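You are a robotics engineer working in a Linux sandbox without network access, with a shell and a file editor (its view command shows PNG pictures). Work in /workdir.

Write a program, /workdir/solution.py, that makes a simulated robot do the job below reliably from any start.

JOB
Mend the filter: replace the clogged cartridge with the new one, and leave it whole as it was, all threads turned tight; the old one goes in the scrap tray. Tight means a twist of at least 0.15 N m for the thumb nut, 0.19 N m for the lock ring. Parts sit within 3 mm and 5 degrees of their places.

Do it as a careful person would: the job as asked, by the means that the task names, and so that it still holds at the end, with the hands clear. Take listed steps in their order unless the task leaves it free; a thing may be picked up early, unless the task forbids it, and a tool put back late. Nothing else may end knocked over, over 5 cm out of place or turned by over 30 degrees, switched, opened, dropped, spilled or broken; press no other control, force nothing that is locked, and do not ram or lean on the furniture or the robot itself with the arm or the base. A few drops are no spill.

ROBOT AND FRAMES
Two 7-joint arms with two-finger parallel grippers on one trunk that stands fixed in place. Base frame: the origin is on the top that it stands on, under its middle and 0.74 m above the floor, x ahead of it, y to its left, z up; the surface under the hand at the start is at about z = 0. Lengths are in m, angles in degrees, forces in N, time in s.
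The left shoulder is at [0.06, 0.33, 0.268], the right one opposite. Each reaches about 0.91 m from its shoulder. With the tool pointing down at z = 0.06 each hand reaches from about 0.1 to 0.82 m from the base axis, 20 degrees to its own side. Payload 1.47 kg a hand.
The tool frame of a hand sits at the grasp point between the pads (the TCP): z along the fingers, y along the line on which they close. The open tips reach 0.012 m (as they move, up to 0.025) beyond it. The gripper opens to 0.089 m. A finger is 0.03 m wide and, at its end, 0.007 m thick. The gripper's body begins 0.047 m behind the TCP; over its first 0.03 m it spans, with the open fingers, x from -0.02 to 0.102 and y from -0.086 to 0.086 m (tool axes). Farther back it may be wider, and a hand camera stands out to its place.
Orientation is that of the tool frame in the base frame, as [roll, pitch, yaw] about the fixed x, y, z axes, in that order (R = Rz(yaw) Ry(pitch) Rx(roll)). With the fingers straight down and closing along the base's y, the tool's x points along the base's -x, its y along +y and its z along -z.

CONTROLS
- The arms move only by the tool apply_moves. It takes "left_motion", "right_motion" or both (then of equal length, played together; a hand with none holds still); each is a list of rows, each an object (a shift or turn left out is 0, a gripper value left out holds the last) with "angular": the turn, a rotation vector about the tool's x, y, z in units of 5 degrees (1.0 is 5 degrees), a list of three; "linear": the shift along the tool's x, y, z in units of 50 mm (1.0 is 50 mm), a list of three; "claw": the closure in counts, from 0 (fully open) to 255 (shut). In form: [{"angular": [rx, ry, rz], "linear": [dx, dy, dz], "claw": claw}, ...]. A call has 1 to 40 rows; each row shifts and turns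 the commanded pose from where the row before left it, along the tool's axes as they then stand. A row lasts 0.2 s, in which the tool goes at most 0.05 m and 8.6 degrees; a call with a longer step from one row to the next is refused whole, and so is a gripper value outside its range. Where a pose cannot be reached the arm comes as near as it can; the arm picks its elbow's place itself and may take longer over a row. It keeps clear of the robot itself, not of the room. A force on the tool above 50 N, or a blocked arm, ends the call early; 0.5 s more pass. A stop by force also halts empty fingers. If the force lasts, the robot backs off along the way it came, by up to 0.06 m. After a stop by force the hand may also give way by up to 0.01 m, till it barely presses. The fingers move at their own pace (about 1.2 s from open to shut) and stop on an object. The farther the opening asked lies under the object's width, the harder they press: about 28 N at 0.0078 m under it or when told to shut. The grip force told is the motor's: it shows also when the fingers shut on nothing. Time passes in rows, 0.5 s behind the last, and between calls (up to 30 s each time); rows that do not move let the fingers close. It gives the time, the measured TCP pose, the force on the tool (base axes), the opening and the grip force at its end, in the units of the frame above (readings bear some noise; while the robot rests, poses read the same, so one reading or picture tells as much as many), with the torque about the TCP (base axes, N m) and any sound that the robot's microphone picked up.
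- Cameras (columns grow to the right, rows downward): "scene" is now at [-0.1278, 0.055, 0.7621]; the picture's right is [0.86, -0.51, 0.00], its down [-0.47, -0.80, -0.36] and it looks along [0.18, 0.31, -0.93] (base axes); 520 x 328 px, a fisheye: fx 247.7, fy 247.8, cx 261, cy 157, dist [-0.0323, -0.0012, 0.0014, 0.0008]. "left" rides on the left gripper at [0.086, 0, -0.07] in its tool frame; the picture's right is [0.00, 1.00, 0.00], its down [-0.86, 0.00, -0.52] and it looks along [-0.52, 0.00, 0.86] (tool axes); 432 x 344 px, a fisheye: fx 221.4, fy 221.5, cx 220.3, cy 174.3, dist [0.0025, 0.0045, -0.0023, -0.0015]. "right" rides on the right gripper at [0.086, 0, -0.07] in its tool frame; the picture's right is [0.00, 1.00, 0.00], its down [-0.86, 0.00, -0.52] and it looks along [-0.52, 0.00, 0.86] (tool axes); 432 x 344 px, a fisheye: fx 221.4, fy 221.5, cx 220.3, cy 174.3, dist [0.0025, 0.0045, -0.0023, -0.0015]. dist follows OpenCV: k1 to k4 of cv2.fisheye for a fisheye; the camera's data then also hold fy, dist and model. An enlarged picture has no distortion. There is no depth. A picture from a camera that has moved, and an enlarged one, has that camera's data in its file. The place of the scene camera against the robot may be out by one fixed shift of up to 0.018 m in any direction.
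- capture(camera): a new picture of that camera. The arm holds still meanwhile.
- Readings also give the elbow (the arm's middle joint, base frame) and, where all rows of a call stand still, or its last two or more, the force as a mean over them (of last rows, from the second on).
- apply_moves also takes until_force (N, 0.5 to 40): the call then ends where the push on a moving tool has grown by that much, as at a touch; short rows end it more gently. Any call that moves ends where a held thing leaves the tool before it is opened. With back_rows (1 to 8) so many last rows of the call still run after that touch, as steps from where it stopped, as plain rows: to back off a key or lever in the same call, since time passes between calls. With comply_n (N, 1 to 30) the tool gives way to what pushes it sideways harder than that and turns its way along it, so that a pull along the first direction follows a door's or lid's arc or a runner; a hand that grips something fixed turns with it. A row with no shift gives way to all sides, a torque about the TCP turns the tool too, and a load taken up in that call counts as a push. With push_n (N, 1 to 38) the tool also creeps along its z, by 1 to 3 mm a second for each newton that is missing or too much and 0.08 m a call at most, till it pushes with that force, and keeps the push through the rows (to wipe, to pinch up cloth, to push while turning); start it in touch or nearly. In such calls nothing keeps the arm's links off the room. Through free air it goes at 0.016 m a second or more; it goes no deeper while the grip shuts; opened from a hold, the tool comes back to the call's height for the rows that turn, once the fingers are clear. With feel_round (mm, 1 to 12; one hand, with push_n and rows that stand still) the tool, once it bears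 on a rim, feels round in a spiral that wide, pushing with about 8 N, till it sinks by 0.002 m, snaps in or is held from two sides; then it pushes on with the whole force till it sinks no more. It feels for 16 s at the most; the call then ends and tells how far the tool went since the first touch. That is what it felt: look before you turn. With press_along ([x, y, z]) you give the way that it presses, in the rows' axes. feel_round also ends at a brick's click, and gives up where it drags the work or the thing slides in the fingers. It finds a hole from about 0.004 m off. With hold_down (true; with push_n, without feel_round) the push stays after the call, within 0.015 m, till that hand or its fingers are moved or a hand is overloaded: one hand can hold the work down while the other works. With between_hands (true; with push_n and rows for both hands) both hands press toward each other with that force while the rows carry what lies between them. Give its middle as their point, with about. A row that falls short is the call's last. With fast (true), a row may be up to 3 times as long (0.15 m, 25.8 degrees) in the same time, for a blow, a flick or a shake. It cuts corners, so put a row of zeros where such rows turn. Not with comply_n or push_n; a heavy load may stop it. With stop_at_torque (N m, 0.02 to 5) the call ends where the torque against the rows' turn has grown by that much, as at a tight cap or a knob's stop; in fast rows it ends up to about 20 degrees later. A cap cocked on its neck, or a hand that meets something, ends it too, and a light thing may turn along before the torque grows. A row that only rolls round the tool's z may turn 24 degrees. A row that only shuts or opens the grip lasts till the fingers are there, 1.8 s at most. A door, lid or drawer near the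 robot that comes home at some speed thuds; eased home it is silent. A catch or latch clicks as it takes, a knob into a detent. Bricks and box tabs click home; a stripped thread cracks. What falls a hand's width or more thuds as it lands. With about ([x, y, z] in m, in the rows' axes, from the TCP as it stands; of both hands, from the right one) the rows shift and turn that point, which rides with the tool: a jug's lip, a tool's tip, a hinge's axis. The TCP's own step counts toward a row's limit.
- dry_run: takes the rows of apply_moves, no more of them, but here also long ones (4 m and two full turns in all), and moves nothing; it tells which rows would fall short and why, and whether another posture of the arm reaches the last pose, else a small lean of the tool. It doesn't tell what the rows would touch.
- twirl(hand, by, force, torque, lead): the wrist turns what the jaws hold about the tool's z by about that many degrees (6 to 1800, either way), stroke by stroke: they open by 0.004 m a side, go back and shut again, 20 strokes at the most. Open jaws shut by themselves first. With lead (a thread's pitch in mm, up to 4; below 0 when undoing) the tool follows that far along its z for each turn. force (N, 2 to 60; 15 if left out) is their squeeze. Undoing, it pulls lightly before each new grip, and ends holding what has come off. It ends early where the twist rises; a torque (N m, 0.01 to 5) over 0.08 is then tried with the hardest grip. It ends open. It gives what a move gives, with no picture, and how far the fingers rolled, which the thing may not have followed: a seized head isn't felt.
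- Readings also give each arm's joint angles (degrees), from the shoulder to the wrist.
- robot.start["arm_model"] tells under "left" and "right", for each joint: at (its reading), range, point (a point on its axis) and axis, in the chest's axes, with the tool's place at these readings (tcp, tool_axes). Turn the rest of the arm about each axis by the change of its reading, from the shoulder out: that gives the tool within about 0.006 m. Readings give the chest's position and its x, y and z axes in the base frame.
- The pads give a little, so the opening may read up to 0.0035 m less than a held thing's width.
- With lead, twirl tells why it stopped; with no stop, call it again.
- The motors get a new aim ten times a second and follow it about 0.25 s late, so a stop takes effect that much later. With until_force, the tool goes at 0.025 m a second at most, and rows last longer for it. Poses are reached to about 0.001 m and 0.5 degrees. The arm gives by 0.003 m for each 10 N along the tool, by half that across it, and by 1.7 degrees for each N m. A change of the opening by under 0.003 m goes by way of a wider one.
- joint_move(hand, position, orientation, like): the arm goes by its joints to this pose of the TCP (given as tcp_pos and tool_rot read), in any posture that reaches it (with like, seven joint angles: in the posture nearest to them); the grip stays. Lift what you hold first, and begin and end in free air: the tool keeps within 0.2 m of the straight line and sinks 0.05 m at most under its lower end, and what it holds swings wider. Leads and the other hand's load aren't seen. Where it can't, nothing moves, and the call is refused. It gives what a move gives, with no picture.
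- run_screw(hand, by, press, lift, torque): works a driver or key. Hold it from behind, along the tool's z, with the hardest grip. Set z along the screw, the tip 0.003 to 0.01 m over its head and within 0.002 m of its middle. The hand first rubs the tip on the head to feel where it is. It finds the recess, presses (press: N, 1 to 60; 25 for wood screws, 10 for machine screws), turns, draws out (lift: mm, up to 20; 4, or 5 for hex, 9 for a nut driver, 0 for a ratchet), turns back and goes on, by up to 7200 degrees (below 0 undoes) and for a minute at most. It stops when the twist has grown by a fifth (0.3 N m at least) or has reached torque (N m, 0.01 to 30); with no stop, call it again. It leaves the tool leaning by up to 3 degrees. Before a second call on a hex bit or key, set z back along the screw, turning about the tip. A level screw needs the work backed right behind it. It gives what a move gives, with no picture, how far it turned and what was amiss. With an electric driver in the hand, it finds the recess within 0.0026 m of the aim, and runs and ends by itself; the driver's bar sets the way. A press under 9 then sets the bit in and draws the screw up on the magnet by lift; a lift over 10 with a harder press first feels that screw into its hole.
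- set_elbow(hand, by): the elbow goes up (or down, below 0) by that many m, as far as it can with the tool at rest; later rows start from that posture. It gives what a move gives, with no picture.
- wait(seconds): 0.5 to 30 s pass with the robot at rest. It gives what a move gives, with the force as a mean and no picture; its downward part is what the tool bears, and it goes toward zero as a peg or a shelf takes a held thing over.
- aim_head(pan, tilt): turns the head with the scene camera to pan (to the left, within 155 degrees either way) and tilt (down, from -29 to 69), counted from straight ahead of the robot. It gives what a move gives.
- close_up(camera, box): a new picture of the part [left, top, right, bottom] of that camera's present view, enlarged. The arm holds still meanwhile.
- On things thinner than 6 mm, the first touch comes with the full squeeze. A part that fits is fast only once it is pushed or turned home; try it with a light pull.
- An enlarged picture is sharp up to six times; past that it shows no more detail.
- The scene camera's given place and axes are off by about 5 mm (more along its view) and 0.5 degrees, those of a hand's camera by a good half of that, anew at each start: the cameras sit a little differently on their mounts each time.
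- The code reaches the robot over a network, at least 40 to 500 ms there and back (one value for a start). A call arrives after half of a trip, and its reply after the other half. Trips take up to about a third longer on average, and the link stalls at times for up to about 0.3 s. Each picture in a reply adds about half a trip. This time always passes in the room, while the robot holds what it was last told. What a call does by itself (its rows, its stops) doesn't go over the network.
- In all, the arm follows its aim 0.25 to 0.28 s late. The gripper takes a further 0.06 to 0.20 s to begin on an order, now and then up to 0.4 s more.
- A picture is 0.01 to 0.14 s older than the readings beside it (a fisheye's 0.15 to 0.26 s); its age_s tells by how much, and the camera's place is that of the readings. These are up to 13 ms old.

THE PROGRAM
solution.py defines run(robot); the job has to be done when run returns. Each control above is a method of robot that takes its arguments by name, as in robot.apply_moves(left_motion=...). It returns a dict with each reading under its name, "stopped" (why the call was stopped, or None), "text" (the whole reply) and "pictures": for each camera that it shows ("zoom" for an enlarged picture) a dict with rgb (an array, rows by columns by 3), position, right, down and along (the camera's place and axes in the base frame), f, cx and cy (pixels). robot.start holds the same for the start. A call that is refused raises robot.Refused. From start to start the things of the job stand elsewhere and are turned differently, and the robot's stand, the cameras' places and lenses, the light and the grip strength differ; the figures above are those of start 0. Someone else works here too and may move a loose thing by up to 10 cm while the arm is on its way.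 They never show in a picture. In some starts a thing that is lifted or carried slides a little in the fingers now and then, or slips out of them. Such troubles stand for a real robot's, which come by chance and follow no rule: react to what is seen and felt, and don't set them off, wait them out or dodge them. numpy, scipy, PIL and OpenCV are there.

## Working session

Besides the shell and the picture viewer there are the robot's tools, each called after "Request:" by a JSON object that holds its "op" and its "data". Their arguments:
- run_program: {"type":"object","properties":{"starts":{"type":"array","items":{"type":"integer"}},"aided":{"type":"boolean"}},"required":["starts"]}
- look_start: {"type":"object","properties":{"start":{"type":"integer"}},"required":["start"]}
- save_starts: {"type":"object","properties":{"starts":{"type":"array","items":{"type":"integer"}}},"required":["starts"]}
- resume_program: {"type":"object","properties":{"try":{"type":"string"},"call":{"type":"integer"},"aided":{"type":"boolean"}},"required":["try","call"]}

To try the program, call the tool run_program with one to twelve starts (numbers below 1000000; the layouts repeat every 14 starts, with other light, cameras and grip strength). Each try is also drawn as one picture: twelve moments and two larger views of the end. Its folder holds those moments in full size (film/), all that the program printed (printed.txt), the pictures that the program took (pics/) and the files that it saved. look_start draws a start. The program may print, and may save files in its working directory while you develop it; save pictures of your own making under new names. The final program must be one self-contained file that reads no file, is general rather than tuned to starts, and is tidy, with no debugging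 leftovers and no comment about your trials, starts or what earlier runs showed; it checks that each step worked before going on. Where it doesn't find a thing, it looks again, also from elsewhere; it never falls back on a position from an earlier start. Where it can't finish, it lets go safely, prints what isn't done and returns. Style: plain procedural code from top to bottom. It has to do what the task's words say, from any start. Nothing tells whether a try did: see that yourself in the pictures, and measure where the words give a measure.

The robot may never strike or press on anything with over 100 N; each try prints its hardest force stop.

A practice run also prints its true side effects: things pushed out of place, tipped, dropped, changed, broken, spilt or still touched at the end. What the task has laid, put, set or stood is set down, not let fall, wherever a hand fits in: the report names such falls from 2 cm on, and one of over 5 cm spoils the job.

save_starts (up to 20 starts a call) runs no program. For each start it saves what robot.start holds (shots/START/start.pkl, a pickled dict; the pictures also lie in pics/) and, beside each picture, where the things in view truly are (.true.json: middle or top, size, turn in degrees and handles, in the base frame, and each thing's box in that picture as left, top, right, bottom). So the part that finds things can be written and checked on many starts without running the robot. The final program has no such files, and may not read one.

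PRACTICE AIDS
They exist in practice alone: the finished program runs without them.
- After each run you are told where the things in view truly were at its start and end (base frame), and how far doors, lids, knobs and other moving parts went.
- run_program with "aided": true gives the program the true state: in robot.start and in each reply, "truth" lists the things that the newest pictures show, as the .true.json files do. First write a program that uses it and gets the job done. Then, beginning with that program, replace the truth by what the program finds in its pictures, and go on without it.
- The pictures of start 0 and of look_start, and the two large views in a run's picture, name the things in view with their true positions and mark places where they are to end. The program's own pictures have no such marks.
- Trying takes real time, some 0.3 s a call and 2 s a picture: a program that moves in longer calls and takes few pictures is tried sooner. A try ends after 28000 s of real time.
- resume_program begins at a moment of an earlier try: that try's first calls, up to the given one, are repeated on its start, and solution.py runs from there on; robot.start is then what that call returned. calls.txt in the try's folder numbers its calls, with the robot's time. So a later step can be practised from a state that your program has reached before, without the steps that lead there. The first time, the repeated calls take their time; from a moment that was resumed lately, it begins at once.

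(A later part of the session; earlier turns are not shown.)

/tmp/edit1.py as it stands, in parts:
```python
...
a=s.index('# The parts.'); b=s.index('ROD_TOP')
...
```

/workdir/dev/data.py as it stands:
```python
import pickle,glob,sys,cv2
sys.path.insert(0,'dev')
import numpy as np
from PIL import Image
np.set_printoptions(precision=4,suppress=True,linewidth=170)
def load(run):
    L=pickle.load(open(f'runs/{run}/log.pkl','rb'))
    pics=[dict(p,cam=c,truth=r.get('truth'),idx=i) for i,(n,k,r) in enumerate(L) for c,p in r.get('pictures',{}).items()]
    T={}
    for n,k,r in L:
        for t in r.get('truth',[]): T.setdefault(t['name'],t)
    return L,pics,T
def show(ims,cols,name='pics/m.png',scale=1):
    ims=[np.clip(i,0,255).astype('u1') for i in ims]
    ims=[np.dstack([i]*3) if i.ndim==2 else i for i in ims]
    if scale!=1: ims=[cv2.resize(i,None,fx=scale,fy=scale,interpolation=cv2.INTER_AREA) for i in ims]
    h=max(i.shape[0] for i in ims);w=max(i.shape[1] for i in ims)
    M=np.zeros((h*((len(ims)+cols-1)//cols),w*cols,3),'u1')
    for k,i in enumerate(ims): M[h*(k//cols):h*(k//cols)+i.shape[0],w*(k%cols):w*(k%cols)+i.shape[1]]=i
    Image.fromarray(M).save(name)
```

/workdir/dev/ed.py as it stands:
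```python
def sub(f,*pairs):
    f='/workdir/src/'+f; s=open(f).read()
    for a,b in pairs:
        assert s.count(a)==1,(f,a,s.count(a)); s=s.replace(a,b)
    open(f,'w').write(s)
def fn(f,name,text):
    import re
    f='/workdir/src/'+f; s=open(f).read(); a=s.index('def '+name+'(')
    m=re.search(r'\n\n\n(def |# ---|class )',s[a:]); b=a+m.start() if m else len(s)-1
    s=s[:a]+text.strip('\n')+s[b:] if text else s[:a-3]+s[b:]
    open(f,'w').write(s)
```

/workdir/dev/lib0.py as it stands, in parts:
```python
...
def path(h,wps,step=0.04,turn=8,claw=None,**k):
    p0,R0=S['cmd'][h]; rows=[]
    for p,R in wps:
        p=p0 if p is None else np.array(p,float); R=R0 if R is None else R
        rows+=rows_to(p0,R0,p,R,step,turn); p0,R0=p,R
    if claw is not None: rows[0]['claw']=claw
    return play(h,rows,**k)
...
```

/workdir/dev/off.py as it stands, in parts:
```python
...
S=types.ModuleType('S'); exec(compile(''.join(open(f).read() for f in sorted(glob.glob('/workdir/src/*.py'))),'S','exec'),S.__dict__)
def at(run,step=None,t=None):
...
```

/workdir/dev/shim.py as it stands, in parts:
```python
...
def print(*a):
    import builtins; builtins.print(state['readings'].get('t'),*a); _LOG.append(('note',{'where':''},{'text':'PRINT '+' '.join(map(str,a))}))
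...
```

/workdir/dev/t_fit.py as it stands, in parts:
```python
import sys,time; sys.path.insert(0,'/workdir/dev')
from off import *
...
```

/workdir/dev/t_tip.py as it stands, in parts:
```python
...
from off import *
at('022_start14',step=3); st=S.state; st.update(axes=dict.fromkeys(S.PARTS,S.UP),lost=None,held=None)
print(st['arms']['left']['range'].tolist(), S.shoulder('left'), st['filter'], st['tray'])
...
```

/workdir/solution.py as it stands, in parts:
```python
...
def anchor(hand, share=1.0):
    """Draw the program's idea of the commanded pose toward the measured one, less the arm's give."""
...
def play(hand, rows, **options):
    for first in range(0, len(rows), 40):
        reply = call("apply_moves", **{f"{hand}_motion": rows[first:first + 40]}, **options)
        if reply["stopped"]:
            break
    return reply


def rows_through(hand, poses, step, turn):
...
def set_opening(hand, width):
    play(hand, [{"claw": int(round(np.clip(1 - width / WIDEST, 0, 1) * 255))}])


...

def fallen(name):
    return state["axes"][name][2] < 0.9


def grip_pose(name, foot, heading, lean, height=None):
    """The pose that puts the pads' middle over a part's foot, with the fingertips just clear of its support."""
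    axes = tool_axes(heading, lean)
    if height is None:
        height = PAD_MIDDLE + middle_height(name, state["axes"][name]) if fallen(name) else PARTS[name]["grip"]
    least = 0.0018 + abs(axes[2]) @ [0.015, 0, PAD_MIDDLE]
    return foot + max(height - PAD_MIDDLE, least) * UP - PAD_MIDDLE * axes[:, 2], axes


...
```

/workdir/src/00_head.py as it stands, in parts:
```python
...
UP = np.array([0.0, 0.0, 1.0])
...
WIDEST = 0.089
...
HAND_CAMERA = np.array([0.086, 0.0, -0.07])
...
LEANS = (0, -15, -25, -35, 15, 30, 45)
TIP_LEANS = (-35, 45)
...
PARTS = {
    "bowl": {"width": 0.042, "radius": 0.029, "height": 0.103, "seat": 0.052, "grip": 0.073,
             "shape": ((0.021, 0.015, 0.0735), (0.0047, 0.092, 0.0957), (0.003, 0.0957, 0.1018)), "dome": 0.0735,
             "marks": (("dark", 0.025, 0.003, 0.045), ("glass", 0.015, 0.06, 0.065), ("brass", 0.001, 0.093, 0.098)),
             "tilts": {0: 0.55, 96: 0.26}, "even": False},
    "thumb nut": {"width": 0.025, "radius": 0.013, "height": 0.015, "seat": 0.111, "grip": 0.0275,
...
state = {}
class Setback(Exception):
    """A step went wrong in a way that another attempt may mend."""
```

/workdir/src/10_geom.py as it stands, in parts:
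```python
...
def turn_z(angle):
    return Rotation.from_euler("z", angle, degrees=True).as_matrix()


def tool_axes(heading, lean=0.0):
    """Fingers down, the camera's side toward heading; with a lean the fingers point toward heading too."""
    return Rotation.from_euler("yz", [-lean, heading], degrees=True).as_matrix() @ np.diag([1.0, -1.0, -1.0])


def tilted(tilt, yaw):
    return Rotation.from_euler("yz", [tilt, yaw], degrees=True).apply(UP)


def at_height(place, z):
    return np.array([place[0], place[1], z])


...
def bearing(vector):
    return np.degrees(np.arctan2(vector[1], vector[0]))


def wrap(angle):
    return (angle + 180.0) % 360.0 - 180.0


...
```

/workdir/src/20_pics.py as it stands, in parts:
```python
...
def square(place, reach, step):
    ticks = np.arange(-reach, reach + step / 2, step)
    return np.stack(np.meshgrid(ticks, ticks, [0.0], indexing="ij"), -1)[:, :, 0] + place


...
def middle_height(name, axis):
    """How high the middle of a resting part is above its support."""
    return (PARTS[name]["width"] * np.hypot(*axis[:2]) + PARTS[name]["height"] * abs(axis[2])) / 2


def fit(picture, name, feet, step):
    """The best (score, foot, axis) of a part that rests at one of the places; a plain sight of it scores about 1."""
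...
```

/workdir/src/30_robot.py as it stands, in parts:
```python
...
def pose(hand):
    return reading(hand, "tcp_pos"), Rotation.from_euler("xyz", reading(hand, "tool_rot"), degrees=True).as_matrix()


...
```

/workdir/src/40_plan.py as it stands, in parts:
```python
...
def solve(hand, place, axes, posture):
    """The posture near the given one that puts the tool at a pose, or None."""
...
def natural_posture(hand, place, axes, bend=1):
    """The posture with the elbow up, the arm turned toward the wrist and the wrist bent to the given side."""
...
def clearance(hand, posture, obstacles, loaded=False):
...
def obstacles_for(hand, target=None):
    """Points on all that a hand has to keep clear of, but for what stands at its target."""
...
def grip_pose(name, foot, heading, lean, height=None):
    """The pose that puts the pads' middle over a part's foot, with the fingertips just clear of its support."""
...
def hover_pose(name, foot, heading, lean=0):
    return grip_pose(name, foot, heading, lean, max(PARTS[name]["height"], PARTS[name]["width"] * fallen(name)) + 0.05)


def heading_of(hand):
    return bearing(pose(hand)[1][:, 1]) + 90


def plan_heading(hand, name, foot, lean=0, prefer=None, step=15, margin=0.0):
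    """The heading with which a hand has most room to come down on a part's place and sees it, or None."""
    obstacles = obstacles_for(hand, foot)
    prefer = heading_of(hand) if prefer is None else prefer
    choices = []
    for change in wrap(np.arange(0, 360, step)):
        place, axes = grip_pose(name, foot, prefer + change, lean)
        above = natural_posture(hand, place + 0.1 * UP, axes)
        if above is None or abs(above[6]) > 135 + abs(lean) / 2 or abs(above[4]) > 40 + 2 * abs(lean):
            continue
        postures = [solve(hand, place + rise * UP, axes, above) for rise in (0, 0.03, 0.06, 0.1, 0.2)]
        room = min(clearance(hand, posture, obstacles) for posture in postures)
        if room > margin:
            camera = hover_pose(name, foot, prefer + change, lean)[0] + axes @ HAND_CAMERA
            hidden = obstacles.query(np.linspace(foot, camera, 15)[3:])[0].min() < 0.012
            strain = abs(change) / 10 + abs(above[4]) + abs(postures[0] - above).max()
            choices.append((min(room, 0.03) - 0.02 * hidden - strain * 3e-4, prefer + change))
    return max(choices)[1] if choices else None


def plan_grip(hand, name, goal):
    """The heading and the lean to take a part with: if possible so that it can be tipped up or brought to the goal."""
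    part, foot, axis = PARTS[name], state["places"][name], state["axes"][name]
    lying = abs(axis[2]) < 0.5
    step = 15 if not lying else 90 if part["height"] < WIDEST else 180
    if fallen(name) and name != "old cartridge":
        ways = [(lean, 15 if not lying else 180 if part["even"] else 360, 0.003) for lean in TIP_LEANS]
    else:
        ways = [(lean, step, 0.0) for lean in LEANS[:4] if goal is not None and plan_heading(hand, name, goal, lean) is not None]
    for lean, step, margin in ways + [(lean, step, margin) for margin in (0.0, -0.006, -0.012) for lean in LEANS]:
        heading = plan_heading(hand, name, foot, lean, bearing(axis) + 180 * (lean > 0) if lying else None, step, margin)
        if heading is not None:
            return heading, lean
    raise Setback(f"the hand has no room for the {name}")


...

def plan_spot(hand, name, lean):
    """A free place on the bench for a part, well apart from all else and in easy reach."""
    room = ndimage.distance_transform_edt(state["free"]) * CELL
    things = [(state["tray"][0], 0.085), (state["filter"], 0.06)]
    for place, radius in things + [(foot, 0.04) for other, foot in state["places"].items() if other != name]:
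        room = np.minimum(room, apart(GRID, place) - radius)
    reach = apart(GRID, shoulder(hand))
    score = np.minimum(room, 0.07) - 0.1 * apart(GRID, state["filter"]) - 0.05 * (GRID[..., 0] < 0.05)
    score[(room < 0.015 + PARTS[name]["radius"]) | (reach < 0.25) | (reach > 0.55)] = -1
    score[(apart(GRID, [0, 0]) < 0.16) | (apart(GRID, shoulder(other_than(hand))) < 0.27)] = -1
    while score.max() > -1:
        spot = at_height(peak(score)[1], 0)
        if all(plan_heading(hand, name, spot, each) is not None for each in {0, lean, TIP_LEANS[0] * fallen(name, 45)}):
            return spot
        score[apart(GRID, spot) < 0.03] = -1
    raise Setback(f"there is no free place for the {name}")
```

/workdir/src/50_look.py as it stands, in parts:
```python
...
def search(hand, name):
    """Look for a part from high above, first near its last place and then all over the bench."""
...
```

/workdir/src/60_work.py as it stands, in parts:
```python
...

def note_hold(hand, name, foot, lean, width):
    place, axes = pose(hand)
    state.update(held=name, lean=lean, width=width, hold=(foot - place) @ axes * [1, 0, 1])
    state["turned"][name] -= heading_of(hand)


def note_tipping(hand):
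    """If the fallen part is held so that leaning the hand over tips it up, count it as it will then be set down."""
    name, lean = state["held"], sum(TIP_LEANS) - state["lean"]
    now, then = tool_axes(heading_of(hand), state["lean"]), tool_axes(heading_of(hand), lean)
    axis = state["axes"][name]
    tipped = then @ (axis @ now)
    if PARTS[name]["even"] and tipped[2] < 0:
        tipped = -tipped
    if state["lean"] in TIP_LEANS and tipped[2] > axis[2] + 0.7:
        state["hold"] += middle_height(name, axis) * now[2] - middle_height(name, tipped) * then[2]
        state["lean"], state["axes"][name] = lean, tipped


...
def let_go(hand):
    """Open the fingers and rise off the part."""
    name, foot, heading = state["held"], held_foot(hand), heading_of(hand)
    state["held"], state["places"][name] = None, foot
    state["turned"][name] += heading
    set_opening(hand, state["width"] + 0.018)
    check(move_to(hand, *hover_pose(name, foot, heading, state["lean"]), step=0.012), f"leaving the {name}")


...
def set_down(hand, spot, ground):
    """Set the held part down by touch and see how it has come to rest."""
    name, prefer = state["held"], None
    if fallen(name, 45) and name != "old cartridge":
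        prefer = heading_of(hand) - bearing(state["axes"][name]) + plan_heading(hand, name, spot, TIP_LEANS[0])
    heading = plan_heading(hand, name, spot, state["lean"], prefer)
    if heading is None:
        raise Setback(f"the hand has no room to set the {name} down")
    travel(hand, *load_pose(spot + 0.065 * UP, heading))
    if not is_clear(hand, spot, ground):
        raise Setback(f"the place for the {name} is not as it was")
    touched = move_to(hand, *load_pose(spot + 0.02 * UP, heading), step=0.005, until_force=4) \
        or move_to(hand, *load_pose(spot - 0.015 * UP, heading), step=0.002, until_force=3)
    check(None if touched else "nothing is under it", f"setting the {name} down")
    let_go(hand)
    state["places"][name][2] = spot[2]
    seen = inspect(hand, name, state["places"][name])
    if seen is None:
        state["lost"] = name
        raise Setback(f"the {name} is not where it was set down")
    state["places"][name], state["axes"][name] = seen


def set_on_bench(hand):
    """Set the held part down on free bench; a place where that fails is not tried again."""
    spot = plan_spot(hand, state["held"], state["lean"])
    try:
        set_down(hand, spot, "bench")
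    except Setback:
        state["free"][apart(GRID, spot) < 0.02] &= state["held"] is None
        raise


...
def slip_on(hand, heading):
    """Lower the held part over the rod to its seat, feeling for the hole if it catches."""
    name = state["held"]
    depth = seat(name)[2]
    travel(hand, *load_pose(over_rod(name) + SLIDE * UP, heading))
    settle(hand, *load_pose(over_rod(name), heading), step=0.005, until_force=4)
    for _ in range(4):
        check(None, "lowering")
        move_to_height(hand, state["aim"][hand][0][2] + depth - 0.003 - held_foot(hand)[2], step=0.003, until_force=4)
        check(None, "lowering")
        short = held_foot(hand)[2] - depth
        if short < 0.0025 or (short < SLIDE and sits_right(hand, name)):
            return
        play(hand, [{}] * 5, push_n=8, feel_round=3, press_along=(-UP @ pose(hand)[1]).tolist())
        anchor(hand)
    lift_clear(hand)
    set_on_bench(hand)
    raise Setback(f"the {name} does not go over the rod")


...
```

```bash
cd /workdir && cat > /tmp/e.py <<'EOF'
import sys; sys.path.insert(0,'/workdir/dev')
from ed import *
fn('40_plan.py','fallen','''
def fallen(name):
    return state["axes"][name][2] < 0.999


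def lying(name):
    return abs(state["axes"][name][2]) < 0.5


def needs_tipping(name):
    return fallen(name) and name != "old cartridge"
''')
fn('40_plan.py','plan_heading','''
def rate_grip(hand, name, foot, heading, lean, obstacles, margin):
    """How well a hand can come down on a part's place, by its room, its view and the arm's ease; -1 if it cannot."""
    place, axes = grip_pose(name, foot, heading, lean)
    above = natural_posture(hand, place + 0.1 * UP, axes)
    if above is None or abs(above[6]) > 135 + abs(lean) / 2 or abs(above[4]) > 40 + 2 * abs(lean):
        return -1
    postures = [solve(hand, place + rise * UP, axes, above) for rise in (0, 0.03, 0.06, 0.1, 0.2)]
    room = min(clearance(hand, posture, obstacles) for posture in postures)
    if room <= margin:
        return -1
    camera = hover_pose(name, foot, heading, lean)[0] + axes @ HAND_CAMERA
    hidden = obstacles.query(np.linspace(foot, camera, 15)[3:])[0].min() < 0.012
    return min(room, 0.03) - 0.02 * hidden - 3e-4 * (abs(above[4]) + abs(postures[0] - above).max())


def plan_heading(hand, name, foot, lean=0, prefer=None, step=15, margin=0.0):
    """The best heading to take or set down a part with, or None; a lying one is laid so that it can be tipped up next."""
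    obstacles = obstacles_for(hand, foot)
    prefer = heading_of(hand) if prefer is None else prefer
    choices = []
    for change in wrap(np.arange(0, 360, step)):
        heading = prefer + change
        score = rate_grip(hand, name, foot, heading, lean, obstacles, margin) - 3e-5 * abs(change)
        if score > -0.5 and state["held"] == name and lying(name) and needs_tipping(name):
            along = heading + bearing(state["axes"][name])
            score += max(min(rate_grip(hand, name, foot, along + flip + roll, TIP_LEANS[0], obstacles, 0.008) for roll in (-8, 8))
                         for flip in {0, 180 * PARTS[name]["even"]})
        if score > -0.5:
            choices.append((score, heading))
    return max(choices)[1] if choices else None
''')
fn('40_plan.py','plan_grip','''
def plan_grip(hand, name, goal):
    """The heading and the lean to take a part with: if possible so that it can be tipped up or brought to the goal."""
    part, foot, along = PARTS[name], state["places"][name], bearing(state["axes"][name])
    step = 15 if not lying(name) else 90 if part["height"] < WIDEST else 180
    if needs_tipping(name):
        ways = [(lean, 15 if not lying(name) else 180 if part["even"] else 360, 0.003) for lean in TIP_LEANS]
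    else:
        ways = [(lean, step, 0.0) for lean in LEANS[:4] if goal is not None and plan_heading(hand, name, goal, lean) is not None]
    for lean, step, margin in ways + [(lean, step, margin) for margin in (0.0, -0.006, -0.012) for lean in LEANS]:
        heading = plan_heading(hand, name, foot, lean, along + 180 * (lean > 0) if lying(name) else None, step, margin)
        if heading is not None:
            return heading, lean
    raise Setback(f"the hand has no room for the {name}")
''')
sub('40_plan.py',("{0, lean, TIP_LEANS[0] * fallen(name, 45)}","{0, state[\"lean\"]}"),("def plan_spot(hand, name, lean):","def plan_spot(hand, name):"),("A free place on the bench for a part","A free place on the bench for the held part"))
fn('60_work.py','note_hold','''
def note_hold(hand, name, foot, lean, width):
    """While a part is held, its foot counts in the tool's axes, and its axis and turn count from the hand's heading."""
    place, axes = pose(hand)
    state.update(held=name, lean=lean, width=width, hold=(foot - place) @ axes * [1, 0, 1])
    note_turn(name, -heading_of(hand))


def note_turn(name, angle):
    state["turned"][name] += angle
    state["axes"][name] = turn_z(angle) @ state["axes"][name]
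''')
fn('60_work.py','note_tipping','''
def note_tipping(name):
    """If the fallen part is held so that leaning the hand over tips it up, count it as it will then be set down."""
    axis, lean = state["axes"][name], sum(TIP_LEANS) - state["lean"]
    now, then = tool_axes(0, state["lean"]), tool_axes(0, lean)
    tipped = then @ (axis @ now)
    if PARTS[name]["even"] and tipped[2] < 0:
        tipped = -tipped
    if state["lean"] in TIP_LEANS and tipped[2] > axis[2] + 0.7:
        state["hold"] += middle_height(name, axis) * now[2] - middle_height(name, tipped) * then[2]
        state["lean"], state["axes"][name] = lean, tipped
''')
sub('60_work.py',('''    name, prefer = state["held"], None
    if fallen(name, 45) and name != "old cartridge":
        prefer = heading_of(hand) - bearing(state["axes"][name]) + plan_heading(hand, name, spot, TIP_LEANS[0])
    heading = plan_heading(hand, name, spot, state["lean"], prefer)''','''    name = state["held"]
    heading = plan_heading(hand, name, spot, state["lean"])'''),
('''    if fallen(name) and name != "old cartridge":
        note_tipping(hand)''','''    if needs_tipping(name):
        note_tipping(name)'''),
('''    state["turned"][name] += heading
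''','''    note_turn(name, heading)
'''),('plan_spot(hand, state["held"], state["lean"])','plan_spot(hand, state["held"])'))
EOF
python /tmp/e.py; cat > dev/t_grip.py <<'EOF'
from t_fit import *
done=set()
for d in D:
    t=d['truth']; name=d['name']
    if d['kind']!='far' or not t or (d['run'],name) in done or name=='old cartridge' and 0: continue
    done.add((d['run'],name)); at('022_start'+d['run'],step=list(S.PARTS).index(name)+3); st=S.state
    st.update(axes=dict.fromkeys(S.PARTS,S.UP),lost=None,held=None); t0=time.time()
    sc,foot,ax=S.fit(dict(d['pic']),name,S.square(S.at_height(t['centre'],0),.01,.001),.001); st['places'][name]=foot; st['axes'][name]=ax
    if not S.needs_tipping(name): continue
    o=f"{d['run']} {name[:5]} {foot[:2].round(2)} t{t['tilt']}"
    try:
      for i in range(4):
        h,l=S.plan_grip('left',name,None); o+=f' | lean {l}'
        st.update(held=name,lean=l,hold=np.zeros(3)); S.note_turn(name,-h); S.note_tipping(name); l=st['lean']
        sp=S.plan_spot('left',name); h=S.plan_heading('left',name,sp,l); o+=f'>{l} {sp[:2].round(2)}'
        S.note_turn(name,h); a=st['axes'][name]; st['held']=None; st['places'][name]=sp
        if a[2]>.8: break
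        if S.lying(name): st['axes'][name]=S.tilted(90,S.bearing(a))
    except S.Setback as e: o+=' '+str(e)[:22]
    print(o,f'{time.time()-t0:.0f}s')
EOF
python dev/t_grip.py
```

```text
15 thumb [0.16 0.14] t180 | lean -35>45 [0.28 0.06] | lean -35>45 [0.2  0.12] 4s
15 new c [0.33 0.27] t90 | lean -15>-15 [0.4  0.09] | lean -35>45 [0.4  0.09] 2s
16 bowl [0.4 0.1] t98 | lean -15>-15 [0.38 0.08] | lean -35>45 [0.38 0.08] 2s
16 thumb [0.3  0.07] t90 | lean 0>0 [0.3  0.03] | lean -35>45 [0.3  0.03] 1s
17 new c [0.17 0.16] t90 | lean -35>45 [0.2  0.04] 1s
19 bowl [0.43 0.08] t97 | lean -25>-25 [0.38 0.08] | lean -35>45 [0.38 0.08] 2s
20 bowl [0.31 0.22] t95 | lean -35>45 [0.34 0.14] 1s
20 thumb [ 0.2  -0.09] t180 | lean -35>45 [0.4  0.15] | lean -35>45 [ 0.16 -0.05] 3s
20 new c [0.39 0.14] t90 | lean 0>0 [0.46 0.16] | lean -35>45 [0.46 0.16] 2s
22 new c [0.32 0.24] t90 | lean -35>45 [0.36 0.26] 1s
23 new c [ 0.24 -0.16] t90 | lean -35>45 [ 0.22 -0.01] 1s
24 thumb [ 0.27 -0.05] t90 | lean 0>0 [ 0.23 -0.08] | lean -35>45 [ 0.26 -0.07] 2s
24 new c [0.07 0.02] t90 | lean -25>-25 [ 0.16 -0.08] | lean -35>45 [ 0.16 -0.08] 2s
27 bowl [0.18 0.15] t96 | lean -15>-15 [0.17 0.09] | lean -35>45 [0.17 0.09] 2s
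27 thumb [0.24 0.02] t180 | lean -35>45 [0.25 0.03] | lean -35>45 [0.22 0.04] 2s
27 new c [ 0.37 -0.17] t90 | lean -35>45 [ 0.34 -0.01] 1s
```

```bash
cd /workdir && cat > dev/e13.py <<'EOF'

_travel=travel; _PLAN={}; _rng=np.random.default_rng()
for _n in _rng.choice(['bowl','thumb nut','baffle disc','old cartridge','new cartridge'],2,replace=False,p=[.27,.27,.07,.12,.27]):
    _PLAN[str(_n)]=int(_rng.choice({'bowl':[2,11],'thumb nut':[4,9],'baffle disc':[5,8],'old cartridge':[6],'new cartridge':[7]}[_n]))
def travel(hand,place,axes,bend=1):
    name=state['held']
    if name and _PLAN.get(name)==_N[0]:
        del _PLAN[name]
        p,ax=state['aim'][hand]; z=max(p[2],place[2]); p=at_height(p,z); u=_rng.uniform(.3,.8) if _N[0]<7 else _rng.uniform(.1,.7)
        rows=rows_through(hand,[(p,ax),(p+u*(at_height(place,z)-p),ax)],.02,8)
        rows[-1]['claw']=int((1-(state['width']+.004)/WIDEST)*255)
        play(hand,rows+[dict(rows[-1]),{},{}]); set_opening(hand,state['width']-.009); anchor(hand); print('INJECT',name,_N[0])
    return _travel(hand,place,axes,bend)
EOF
cat src/*.py dev/shim.py dev/e13.py > solution.py; python -m pyflakes solution.py 2>/dev/null | head; python -m py_compile solution.py
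```

```text
(no output)
```

Request:
{"op": "run_program", "data": {"starts": [28,31,39,34,35,36], "aided": true}}

```text
start 28: the program ran to its end; ended at 887 s after 533 calls; force stops 0; side effects: none; picture: runs/023_start28/film.png
truly, at the start (base frame, m): cartridge middle [0.255, 0.126, 0.022], turned -27.0 degrees; baffle disc middle [0.277, 0.26, 0.106], turned -90.0 degrees; filter bowl middle [0.277, 0.26, 0.104], turned -90.0 degrees; thumb nut middle [0.277, 0.26, 0.118], turned -90.0 degrees; lock ring middle [0.277, 0.26, 0.053], turned -90.0 degrees; clogged cartridge middle [0.277, 0.26, 0.079], turned -90.0 degrees; scrap tray top [0.248, 0.46, 0.004], turned 159.0 degrees; filter leaflet middle [0.473, 0.14, 0.133], turned -77.0 degrees; scrap tray middle [0.248, 0.46, 0.018], turned 159.0 degrees; round locating stop middle [0.259, -0.16, 0.014], turned -90.0 degrees; spacer sleeve middle [0.329, -0.205, 0.016], turned -90.0 degrees
truly, at the end (base frame, m): cartridge middle [0.277, 0.259, 0.079], turned 40.0 degrees; baffle disc middle [0.278, 0.26, 0.106], turned -90.0 degrees; filter bowl middle [0.152, 0.096, 0.052], turned -60.0 degrees; thumb nut middle [0.479, 0.522, 0.013], turned 72.0 degrees; lock ring middle [0.152, 0.096, 0.009], turned -50.0 degrees; clogged cartridge middle [0.252, 0.464, 0.026], turned -105.0 degrees; scrap tray top [0.248, 0.46, 0.004], turned 159.0 degrees; spacer sleeve middle [0.329, -0.265, 0.016], turned -90.0 degrees; rest pad middle [0.261, -0.277, 0.006], turned -90.0 degrees; spacer sleeve middle [0.329, -0.205, 0.016], turned -90.0 degrees; rest pad middle [0.261, -0.219, 0.006], turned -90.0 degrees; filter leaflet middle [0.473, 0.14, 0.133], turned -77.0 degrees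; round locating stop middle [0.259, -0.16, 0.014], turned -90.0 degrees; pine rail blank middle [0.184, -0.203, 0.01], turned -90.0 degrees; scrap tray middle [0.248, 0.46, 0.018], turned 159.0 degrees; jig leaflet middle [0.555, -0.495, 0.133], turned -90.0 degrees
592.1 INJECT new cartridge 7
594.3 Trying again: the new cartridge slipped out of the fingers.
730.9 INJECT thumb nut 9
733.7 Trying again: the thumb nut slipped out of the fingers.
797.3 Trying again: the place for the thumb nut is not as it was.
805.8 Trying again: the arm finds no way to its goal.
815.1 Trying again: the place for the thumb nut is not as it was.
825.3 Trying again: the place for the thumb nut is not as it was.
838.1 Trying again: the place for the thumb nut is not as it was.
843.2 Giving up: the place for the thumb nut is not as it was. Not done: put the thumb nut back, tighten the thumb nut, put the bowl back, tighten the lock ring, clear the hands.

start 31: the program ran to its end; ended at 763 s after 422 calls; force stops 0; side effects: none; picture: runs/023_start31/film.png
truly, at the start (base frame, m): cartridge middle [0.344, 0.337, 0.022], turned 122.0 degrees; baffle disc middle [0.277, 0.26, 0.106], turned -90.0 degrees; filter bowl middle [0.277, 0.26, 0.104], turned -90.0 degrees; thumb nut middle [0.277, 0.26, 0.118], turned -90.0 degrees; lock ring middle [0.277, 0.26, 0.053], turned -90.0 degrees; clogged cartridge middle [0.277, 0.26, 0.079], turned -90.0 degrees; scrap tray top [0.215, 0.421, 0.004], turned 172.0 degrees; scrap tray middle [0.215, 0.421, 0.018], turned 172.0 degrees; filter leaflet middle [0.538, 0.296, 0.133], turned -95.0 degrees; round locating stop middle [0.259, -0.16, 0.014], turned -90.0 degrees
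truly, at the end (base frame, m): cartridge middle [0.381, 0.48, 0.013], turned -179.0 degrees; baffle disc middle [0.418, 0.495, 0.005], turned -60.0 degrees; filter bowl middle [0.246, 0.134, 0.052], turned -60.0 degrees; thumb nut middle [0.354, 0.153, 0.008], turned 67.0 degrees; lock ring middle [0.246, 0.134, 0.009], turned -48.0 degrees; clogged cartridge middle [0.217, 0.424, 0.026], turned -15.0 degrees; spacer sleeve middle [0.329, -0.265, 0.016], turned -90.0 degrees; rest pad middle [0.261, -0.277, 0.006], turned -90.0 degrees; spacer sleeve middle [0.329, -0.205, 0.016], turned -90.0 degrees; rest pad middle [0.261, -0.219, 0.006], turned -90.0 degrees; round locating stop middle [0.259, -0.16, 0.014], turned -90.0 degrees; filter leaflet middle [0.538, 0.296, 0.133], turned -95.0 degrees; pine rail blank middle [0.184, -0.203, 0.01], turned -90.0 degrees; scrap tray middle [0.215, 0.421, 0.018], turned 172.0 degrees; jig leaflet middle [0.555, -0.495, 0.133], turned -90.0 degrees
671.2 INJECT new cartridge 7
674.0 Trying again: the new cartridge slipped out of the fingers.
699.2 Trying again: stopped while reaching for the new cartridge: stopped in row 13 (left hand): the force on the tool changed by as much as was asked; the commanded pose now lies on the row's line, as far along as the tool got.
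710.2 Trying again: stopped while reaching for the new cartridge: stopped in row 13 (left hand): the force on the tool changed by as much as was asked; the commanded pose now lies on the row's line, as far along as the tool got.
721.4 Trying again: stopped while reaching for the new cartridge: stopped in row 13 (left hand): the force on the tool changed by as much as was asked; the commanded pose now lies on the row's line, as far along as the tool got.
732.4 Trying again: stopped while reaching for the new cartridge: stopped in row 13 (left hand): the force on the tool changed by as much as was asked; the commanded pose now lies on the row's line, as far along as the tool got.
743.5 Trying again: stopped while reaching for the new cartridge: stopped in row 13 (left hand): the force on the tool changed by as much as was asked; the commanded pose now lies on the row's line, as far along as the tool got.
754.5 Giving up: stopped while reaching for the new cartridge: stopped in row 13 (left hand): the force on the tool changed by as much as was asked; the commanded pose now lies on the row's line, as far along as the tool got. Not done: put in the new cartridge, put the baffle disc back, put the thumb nut back, tighten the thumb nut, put the bowl back, tighten the lock ring, clear the hands.

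start 39: the program ran to its end; ended at 1049 s after 668 calls; force stops 0; side effects: none; picture: runs/023_start39/film.png
truly, at the start (base frame, m): cartridge middle [0.086, 0.048, 0.022], turned -67.0 degrees; baffle disc middle [0.168, -0.012, 0.106], turned -135.0 degrees; filter bowl middle [0.168, -0.012, 0.104], turned -135.0 degrees; thumb nut middle [0.168, -0.012, 0.118], turned -135.0 degrees; lock ring middle [0.168, -0.012, 0.053], turned -135.0 degrees; clogged cartridge middle [0.168, -0.012, 0.079], turned -135.0 degrees; scrap tray top [0.243, 0.253, 0.004], turned -106.0 degrees; filter leaflet middle [0.388, -0.059, 0.133], turned -144.0 degrees; scrap tray middle [0.243, 0.253, 0.018], turned -106.0 degrees
truly, at the end (base frame, m): cartridge middle [0.167, -0.012, 0.079], turned -67.0 degrees; baffle disc middle [0.167, -0.012, 0.106], turned -135.0 degrees; filter bowl middle [0.242, 0.078, 0.024], turned -32.0 degrees; thumb nut middle [0.168, -0.012, 0.118], turned 54.0 degrees; lock ring middle [0.214, 0.039, 0.028], turned -34.0 degrees; clogged cartridge middle [0.247, 0.256, 0.026], turned -58.0 degrees; scrap tray top [0.243, 0.253, 0.004], turned -106.0 degrees; scrap tray middle [0.243, 0.253, 0.018], turned -106.0 degrees; filter leaflet middle [0.388, -0.059, 0.133], turned -144.0 degrees
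441.8 INJECT thumb nut 4
444.4 Trying again: the thumb nut slipped out of the fingers.
505.1 Trying again: the place for the thumb nut is not as it was.
510.5 Trying again: the arm finds no way to its goal.
515.1 Trying again: the arm finds no way to its goal.
1007.3 INJECT bowl 11
1009.6 Trying again: the bowl slipped out of the fingers.
1036.1 Trying again: the hand has no room for the bowl.
1036.1 Trying again: the hand has no room for the bowl.
1036.1 Trying again: the hand has no room for the bowl.
1036.1 Trying again: the hand has no room for the bowl.
1036.1 Trying again: the hand has no room for the bowl.
1036.1 Giving up: the hand has no room for the bowl. Not done: put the bowl back, tighten the lock ring, clear the hands.

start 34: the program ran to its end; ended at 457 s after 239 calls; force stops 0; side effects: none; picture: runs/023_start34/film.png
truly, at the start (base frame, m): cartridge middle [0.134, 0.082, 0.022], turned -13.0 degrees; baffle disc middle [0.238, 0.059, 0.106], turned -135.0 degrees; filter bowl middle [0.238, 0.059, 0.104], turned -135.0 degrees; thumb nut middle [0.238, 0.059, 0.118], turned -135.0 degrees; lock ring middle [0.238, 0.059, 0.053], turned -135.0 degrees; clogged cartridge middle [0.238, 0.059, 0.079], turned -135.0 degrees; scrap tray top [0.214, 0.282, 0.004], turned 171.0 degrees; filter leaflet middle [0.489, -0.013, 0.133], turned -148.0 degrees; scrap tray middle [0.214, 0.282, 0.018], turned 171.0 degrees
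truly, at the end (base frame, m): cartridge middle [0.134, 0.082, 0.022], turned -13.0 degrees; baffle disc middle [0.238, 0.059, 0.106], turned -135.0 degrees; filter bowl middle [0.481, 0.216, 0.052], turned 64.0 degrees; thumb nut middle [0.238, 0.059, 0.118], turned -135.0 degrees; lock ring middle [0.481, 0.216, 0.009], turned 172.0 degrees; clogged cartridge middle [0.238, 0.059, 0.079], turned -135.0 degrees; scrap tray top [0.214, 0.282, 0.004], turned 171.0 degrees; scrap tray middle [0.214, 0.282, 0.018], turned 171.0 degrees; filter leaflet middle [0.489, -0.013, 0.133], turned -148.0 degrees
316.2 INJECT bowl 2
319.4 Trying again: the bowl slipped out of the fingers.
396.7 Trying again: the place for the bowl is not as it was.
407.1 Trying again: the place for the bowl is not as it was.
409.3 Trying again: the place for the bowl is not as it was.
411.9 Trying again: the place for the bowl is not as it was.
419.1 Trying again: the arm finds no way to its goal.
430.4 Giving up: the place for the bowl is not as it was. Not done: take off the lock ring and the bowl, measure the rod, take off the thumb nut, take off the baffle disc, scrap the old cartridge, put in the new cartridge, put the baffle disc back, put the thumb nut back, tighten the thumb nut, put the bowl back, tighten the lock ring, clear the hands.

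start 35: the program ran to its end; ended at 366 s after 226 calls; force stops 0; side effects: none; picture: runs/023_start35/film.png
truly, at the start (base frame, m): cartridge middle [0.177, 0.235, 0.022], turned 106.0 degrees; baffle disc middle [0.277, 0.16, 0.106], turned -90.0 degrees; filter bowl middle [0.277, 0.16, 0.104], turned -90.0 degrees; thumb nut middle [0.277, 0.16, 0.118], turned -90.0 degrees; lock ring middle [0.277, 0.16, 0.053], turned -90.0 degrees; clogged cartridge middle [0.277, 0.16, 0.079], turned -90.0 degrees; scrap tray top [0.244, 0.387, 0.004], turned -85.0 degrees; scrap tray middle [0.244, 0.387, 0.018], turned -85.0 degrees; filter leaflet middle [0.522, 0.164, 0.133], turned -70.0 degrees
truly, at the end (base frame, m): cartridge middle [0.177, 0.235, 0.022], turned 106.0 degrees; baffle disc middle [0.277, 0.16, 0.106], turned -90.0 degrees; filter bowl middle [0.167, -0.046, 0.052], turned -108.0 degrees; thumb nut middle [0.277, 0.16, 0.118], turned -90.0 degrees; lock ring middle [0.167, -0.045, 0.009], turned -66.0 degrees; clogged cartridge middle [0.277, 0.16, 0.079], turned -90.0 degrees; scrap tray top [0.244, 0.387, 0.004], turned -85.0 degrees; spacer sleeve middle [0.329, -0.305, 0.016], turned -90.0 degrees; round locating stop middle [0.259, -0.26, 0.014], turned -90.0 degrees; spacer sleeve middle [0.329, -0.365, 0.016], turned -90.0 degrees; rest pad middle [0.261, -0.319, 0.006], turned -90.0 degrees; rest pad middle [0.261, -0.377, 0.006], turned -90.0 degrees; scrap tray middle [0.244, 0.387, 0.018], turned -85.0 degrees; pine rail blank middle [0.184, -0.303, 0.01], turned -90.0 degrees; filter leaflet middle [0.522, 0.164, 0.133], turned -70.0 degrees
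284.8 INJECT bowl 2
287.6 Trying again: the bowl slipped out of the fingers.
325.3 Trying again: the place for the bowl is not as it was.
327.6 Trying again: the place for the bowl is not as it was.
334.6 Trying again: the arm finds no way to its goal.
338.8 Trying again: the place for the bowl is not as it was.
345.9 Trying again: the arm finds no way to its goal.
350.4 Giving up: the place for the bowl is not as it was. Not done: take off the lock ring and the bowl, measure the rod, take off the thumb nut, take off the baffle disc, scrap the old cartridge, put in the new cartridge, put the baffle disc back, put the thumb nut back, tighten the thumb nut, put the bowl back, tighten the lock ring, clear the hands.

start 36: the program ran to its end; ended at 517 s after 304 calls; force stops 0; side effects: none; picture: runs/023_start36/film.png
truly, at the start (base frame, m): cartridge middle [0.264, 0.229, 0.022], turned 44.0 degrees; baffle disc middle [0.277, 0.11, 0.106], turned -90.0 degrees; filter bowl middle [0.277, 0.11, 0.104], turned -90.0 degrees; thumb nut middle [0.277, 0.11, 0.118], turned -90.0 degrees; lock ring middle [0.277, 0.11, 0.053], turned -90.0 degrees; clogged cartridge middle [0.277, 0.11, 0.079], turned -90.0 degrees; scrap tray top [0.264, 0.379, 0.004], turned -86.0 degrees; filter leaflet middle [0.538, 0.196, 0.133], turned -85.0 degrees; scrap tray middle [0.264, 0.379, 0.018], turned -86.0 degrees
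truly, at the end (base frame, m): cartridge middle [0.264, 0.229, 0.022], turned 44.0 degrees; baffle disc middle [0.277, 0.11, 0.106], turned -90.0 degrees; filter bowl middle [0.18, 0.024, 0.052], turned -75.0 degrees; thumb nut middle [0.37, 0.28, 0.013], turned -162.0 degrees; lock ring middle [0.18, 0.025, 0.009], turned -59.0 degrees; clogged cartridge middle [0.277, 0.11, 0.079], turned -90.0 degrees; scrap tray top [0.264, 0.379, 0.004], turned -86.0 degrees; round locating stop middle [0.259, -0.31, 0.014], turned -90.0 degrees; spacer sleeve middle [0.329, -0.355, 0.016], turned -90.0 degrees; scrap tray middle [0.264, 0.379, 0.018], turned -86.0 degrees; rest pad middle [0.261, -0.369, 0.006], turned -90.0 degrees; spacer sleeve middle [0.329, -0.415, 0.016], turned -90.0 degrees; pine rail blank middle [0.184, -0.353, 0.01], turned -90.0 degrees; rest pad middle [0.261, -0.427, 0.006], turned -90.0 degrees; filter leaflet middle [0.538, 0.196, 0.133], turned -85.0 degrees
415.2 INJECT thumb nut 4
418.4 Trying again: the thumb nut slipped out of the fingers.
450.6 Trying again: the place for the thumb nut is not as it was.
456.5 Trying again: the place for the thumb nut is not as it was.
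463.1 Trying again: the place for the thumb nut is not as it was.
478.2 Trying again: the place for the thumb nut is not as it was.
483.0 Trying again: the place for the thumb nut is not as it was.
487.9 Giving up: the place for the thumb nut is not as it was. Not done: take off the thumb nut, take off the baffle disc, scrap the old cartridge, put in the new cartridge, put the baffle disc back, put the thumb nut back, tighten the thumb nut, put the bowl back, tighten the lock ring, clear the hands.
```

```bash
cd /workdir && cat dev/trace.py dev/last.py; cat > dev/notes.py <<'EOF'
import sys,pickle,re
pat=sys.argv[1]
for run in sys.argv[2:]:
    L=pickle.load(open(f'{run}/log.pkl','rb')); t=0; print('==',run)
    for n,k,r in L:
        t=r.get('t',t)
        if n=='note' and re.search(pat,r['text']): print(' ',t,r['text'][:170])
EOF
python dev/notes.py '^clear|REFUSED' runs/023_start28 runs/023_start35 runs/023_start39
```

```text
import sys,pickle,numpy as np
# usage: trace.py run [t0 t1] [things]
L=pickle.load(open(f'runs/{sys.argv[1]}/log.pkl','rb'))
t0,t1=(float(sys.argv[2]),float(sys.argv[3])) if len(sys.argv)>3 else (0,1e9)
names=sys.argv[4:]; t=0; h='left'; c=0; last={}
for i,(n,k,r) in enumerate(L):
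    t=r.get('t',t); c+=n not in('note','start')
    if not t0<=t<=t1: continue
    w='/'.join(x for x in k['where'].split('/')[1:] if x not in('play','move'))[-34:]
    if n=='note': print('    ',r['text'][:200]); continue
    if n in('capture','close_up','wait') and not names: continue
    o=f'{c} {t:.0f} {w}'
    if h+'_tcp_pos' in r:
        f=lambda v,m=1,d=0:','.join(f'{x*m:.{d}f}' for x in v)
        o+=f" p{f(r[h+'_tcp_pos'],1000,1)} y{r[h+'_tool_rot'][2]:.0f} F{f(r[h+'_ft_force'])} Tz{r[h+'_wrist_torque'][2]:.2f} w{r[h+'_gripper_width']*1000:.1f}"
        if 'J' in names: o+=' J'+f(r[h+'_joint angles'])
    if n=='dry_run': o+=' '+r['text'][:200]
    if r.get('stopped'): o+=' STOP '+r['stopped'].replace('stopped in ','').replace(' (left hand)','').replace('the force on the tool changed by as much as was asked','touch').split(';')[0][:90]
    if 'out of reach' in r['text']: o+=' OOR'
    for x in r['text'].split('\n'):
        if 'sound' in x or 'heard' in x: o+=' '+x[:60]
    for x in r.get('truth',[]):
        if x['name'] in names and 'centre' in x:
            s=f" [{x['name'][:6]} {x['centre']} y{x['yaw']} t{x['tilt']}]"
            if last.get(x['name'])!=s: o+=s
            last[x['name']]=s
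    if n in('capture','close_up','wait') and '[' not in o: continue
    print(o)
# usage: last.py scale cols run:t0:t1:cams:max ...
import sys; sys.path.insert(0,'dev')
from data import *
ims=[]
for a in sys.argv[3:]:
    run,t0,t1,cams,mx=a.split(':'); L=pickle.load(open(f'runs/{run}/log.pkl','rb')); t=0; got=[]
    for i,(n,k,r) in enumerate(L):
        t=r.get('t',t)
        for c,p in r.get('pictures',{}).items():
            if float(t0)<=t<=float(t1) and c[0] in cams: got.append((i,t,c,p['rgb']))
    for i,t,c,im in got[:int(mx)]:
        s=float(sys.argv[1])/im.shape[1]; im=cv2.resize(im,None,fx=s,fy=s,interpolation=cv2.INTER_AREA)
        cv2.putText(im,f'{run[9:]} #{i} {t:.0f}',(3,12),0,.4,(255,255,0)); ims.append(im)
show(ims,int(sys.argv[2]))
== runs/023_start28
  306.1 clear bench 1.00 [ 0.   -0.   -0.16]
  470.7 clear bench 1.00 [ 0.01 -0.01 -0.44]
  501.9 clear bench 1.00 [ 0.    0.   -0.08]
  550.2 clear red 1.00 [ 0.72  0.1  -0.9 ]
  764.2 clear bench 1.00 [-0.    0.   -0.12]
  797.3 clear bench 0.33 [ 0.11 -0.44 -0.58]
  800.9 REFUSED it found no way there; nothing moved
  801.8 REFUSED it found no way there; nothing moved
  802.7 REFUSED it found no way there; nothing moved
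  803.7 REFUSED it found no way there; nothing moved
  804.9 REFUSED it found no way there; nothing moved
  805.8 REFUSED it found no way there; nothing moved
  805.8 REFUSED it found no way there; nothing moved
  815.1 clear bench 0.24 [ 0.12 -0.46 -0.86]
  825.3 clear bench 0.23 [ 0.12 -0.49 -0.63]
  838.1 clear bench 0.23 [ 0.13 -0.5  -0.73]
  843.2 clear bench 0.33 [ 0.11 -0.47 -0.73]
  847.8 REFUSED it found no way there; nothing moved
  848.8 REFUSED it found no way there; nothing moved
  848.8 REFUSED it found no way there; nothing moved
  848.8 REFUSED it found no way there; nothing moved
  848.8 REFUSED it found no way there; nothing moved
  848.8 REFUSED it found no way there; nothing moved
== runs/023_start35
  325.3 clear bench 0.01 [ 0.03 -0.27 -0.39]
  327.6 clear bench 0.04 [ 0.04 -0.32 -0.42]
  329.9 REFUSED it found no way there; nothing moved
  330.8 REFUSED it found no way there; nothing moved
  331.7 REFUSED it found no way there; nothing moved
  332.7 REFUSED it found no way there; nothing moved
  333.6 REFUSED it found no way there; nothing moved
  334.6 REFUSED it found no way there; nothing moved
  338.8 clear bench 0.00 [ 0.04 -0.3  -0.49]
  341.2 REFUSED it found no way there; nothing moved
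  342.1 REFUSED it found no way there; nothing moved
  343.1 REFUSED it found no way there; nothing moved
  344.0 REFUSED it found no way there; nothing moved
  345.0 REFUSED it found no way there; nothing moved
  345.9 REFUSED it found no way there; nothing moved
  350.4 clear bench 0.06 [ 0.04 -0.29 -0.42]
  352.1 clear bench 0.00 [ 0.05 -0.33 -0.5 ]
== runs/023_start39
  282.5 clear bench 1.00 [-0.    0.    0.07]
  474.1 clear bench 0.51 [ 0.07 -0.3  -0.4 ]
  505.1 clear bench 0.32 [ 0.08 -0.34 -0.22]
  507.3 REFUSED it found no way there; nothing moved
  508.1 REFUSED it found no way there; nothing moved
  508.9 REFUSED it found no way there; nothing moved
  509.7 REFUSED it found no way there; nothing moved
  509.7 REFUSED it found no way there; nothing moved
  510.5 REFUSED it found no way there; nothing moved
  510.5 REFUSED it found no way there; nothing moved
  511.9 REFUSED it found no way there; nothing moved
  512.7 REFUSED it found no way there; nothing moved
  513.5 REFUSED it found no way there; nothing moved
  514.3 REFUSED it found no way there; nothing moved
  515.1 REFUSED it found no way there; nothing moved
  520.5 clear bench 0.56 [ 0.07 -0.31 -0.42]
  553.3 clear bench 1.00 [ 0.   -0.   -0.08]
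  598.0 clear red 1.00 [ 0.93  0.08 -0.93]
```

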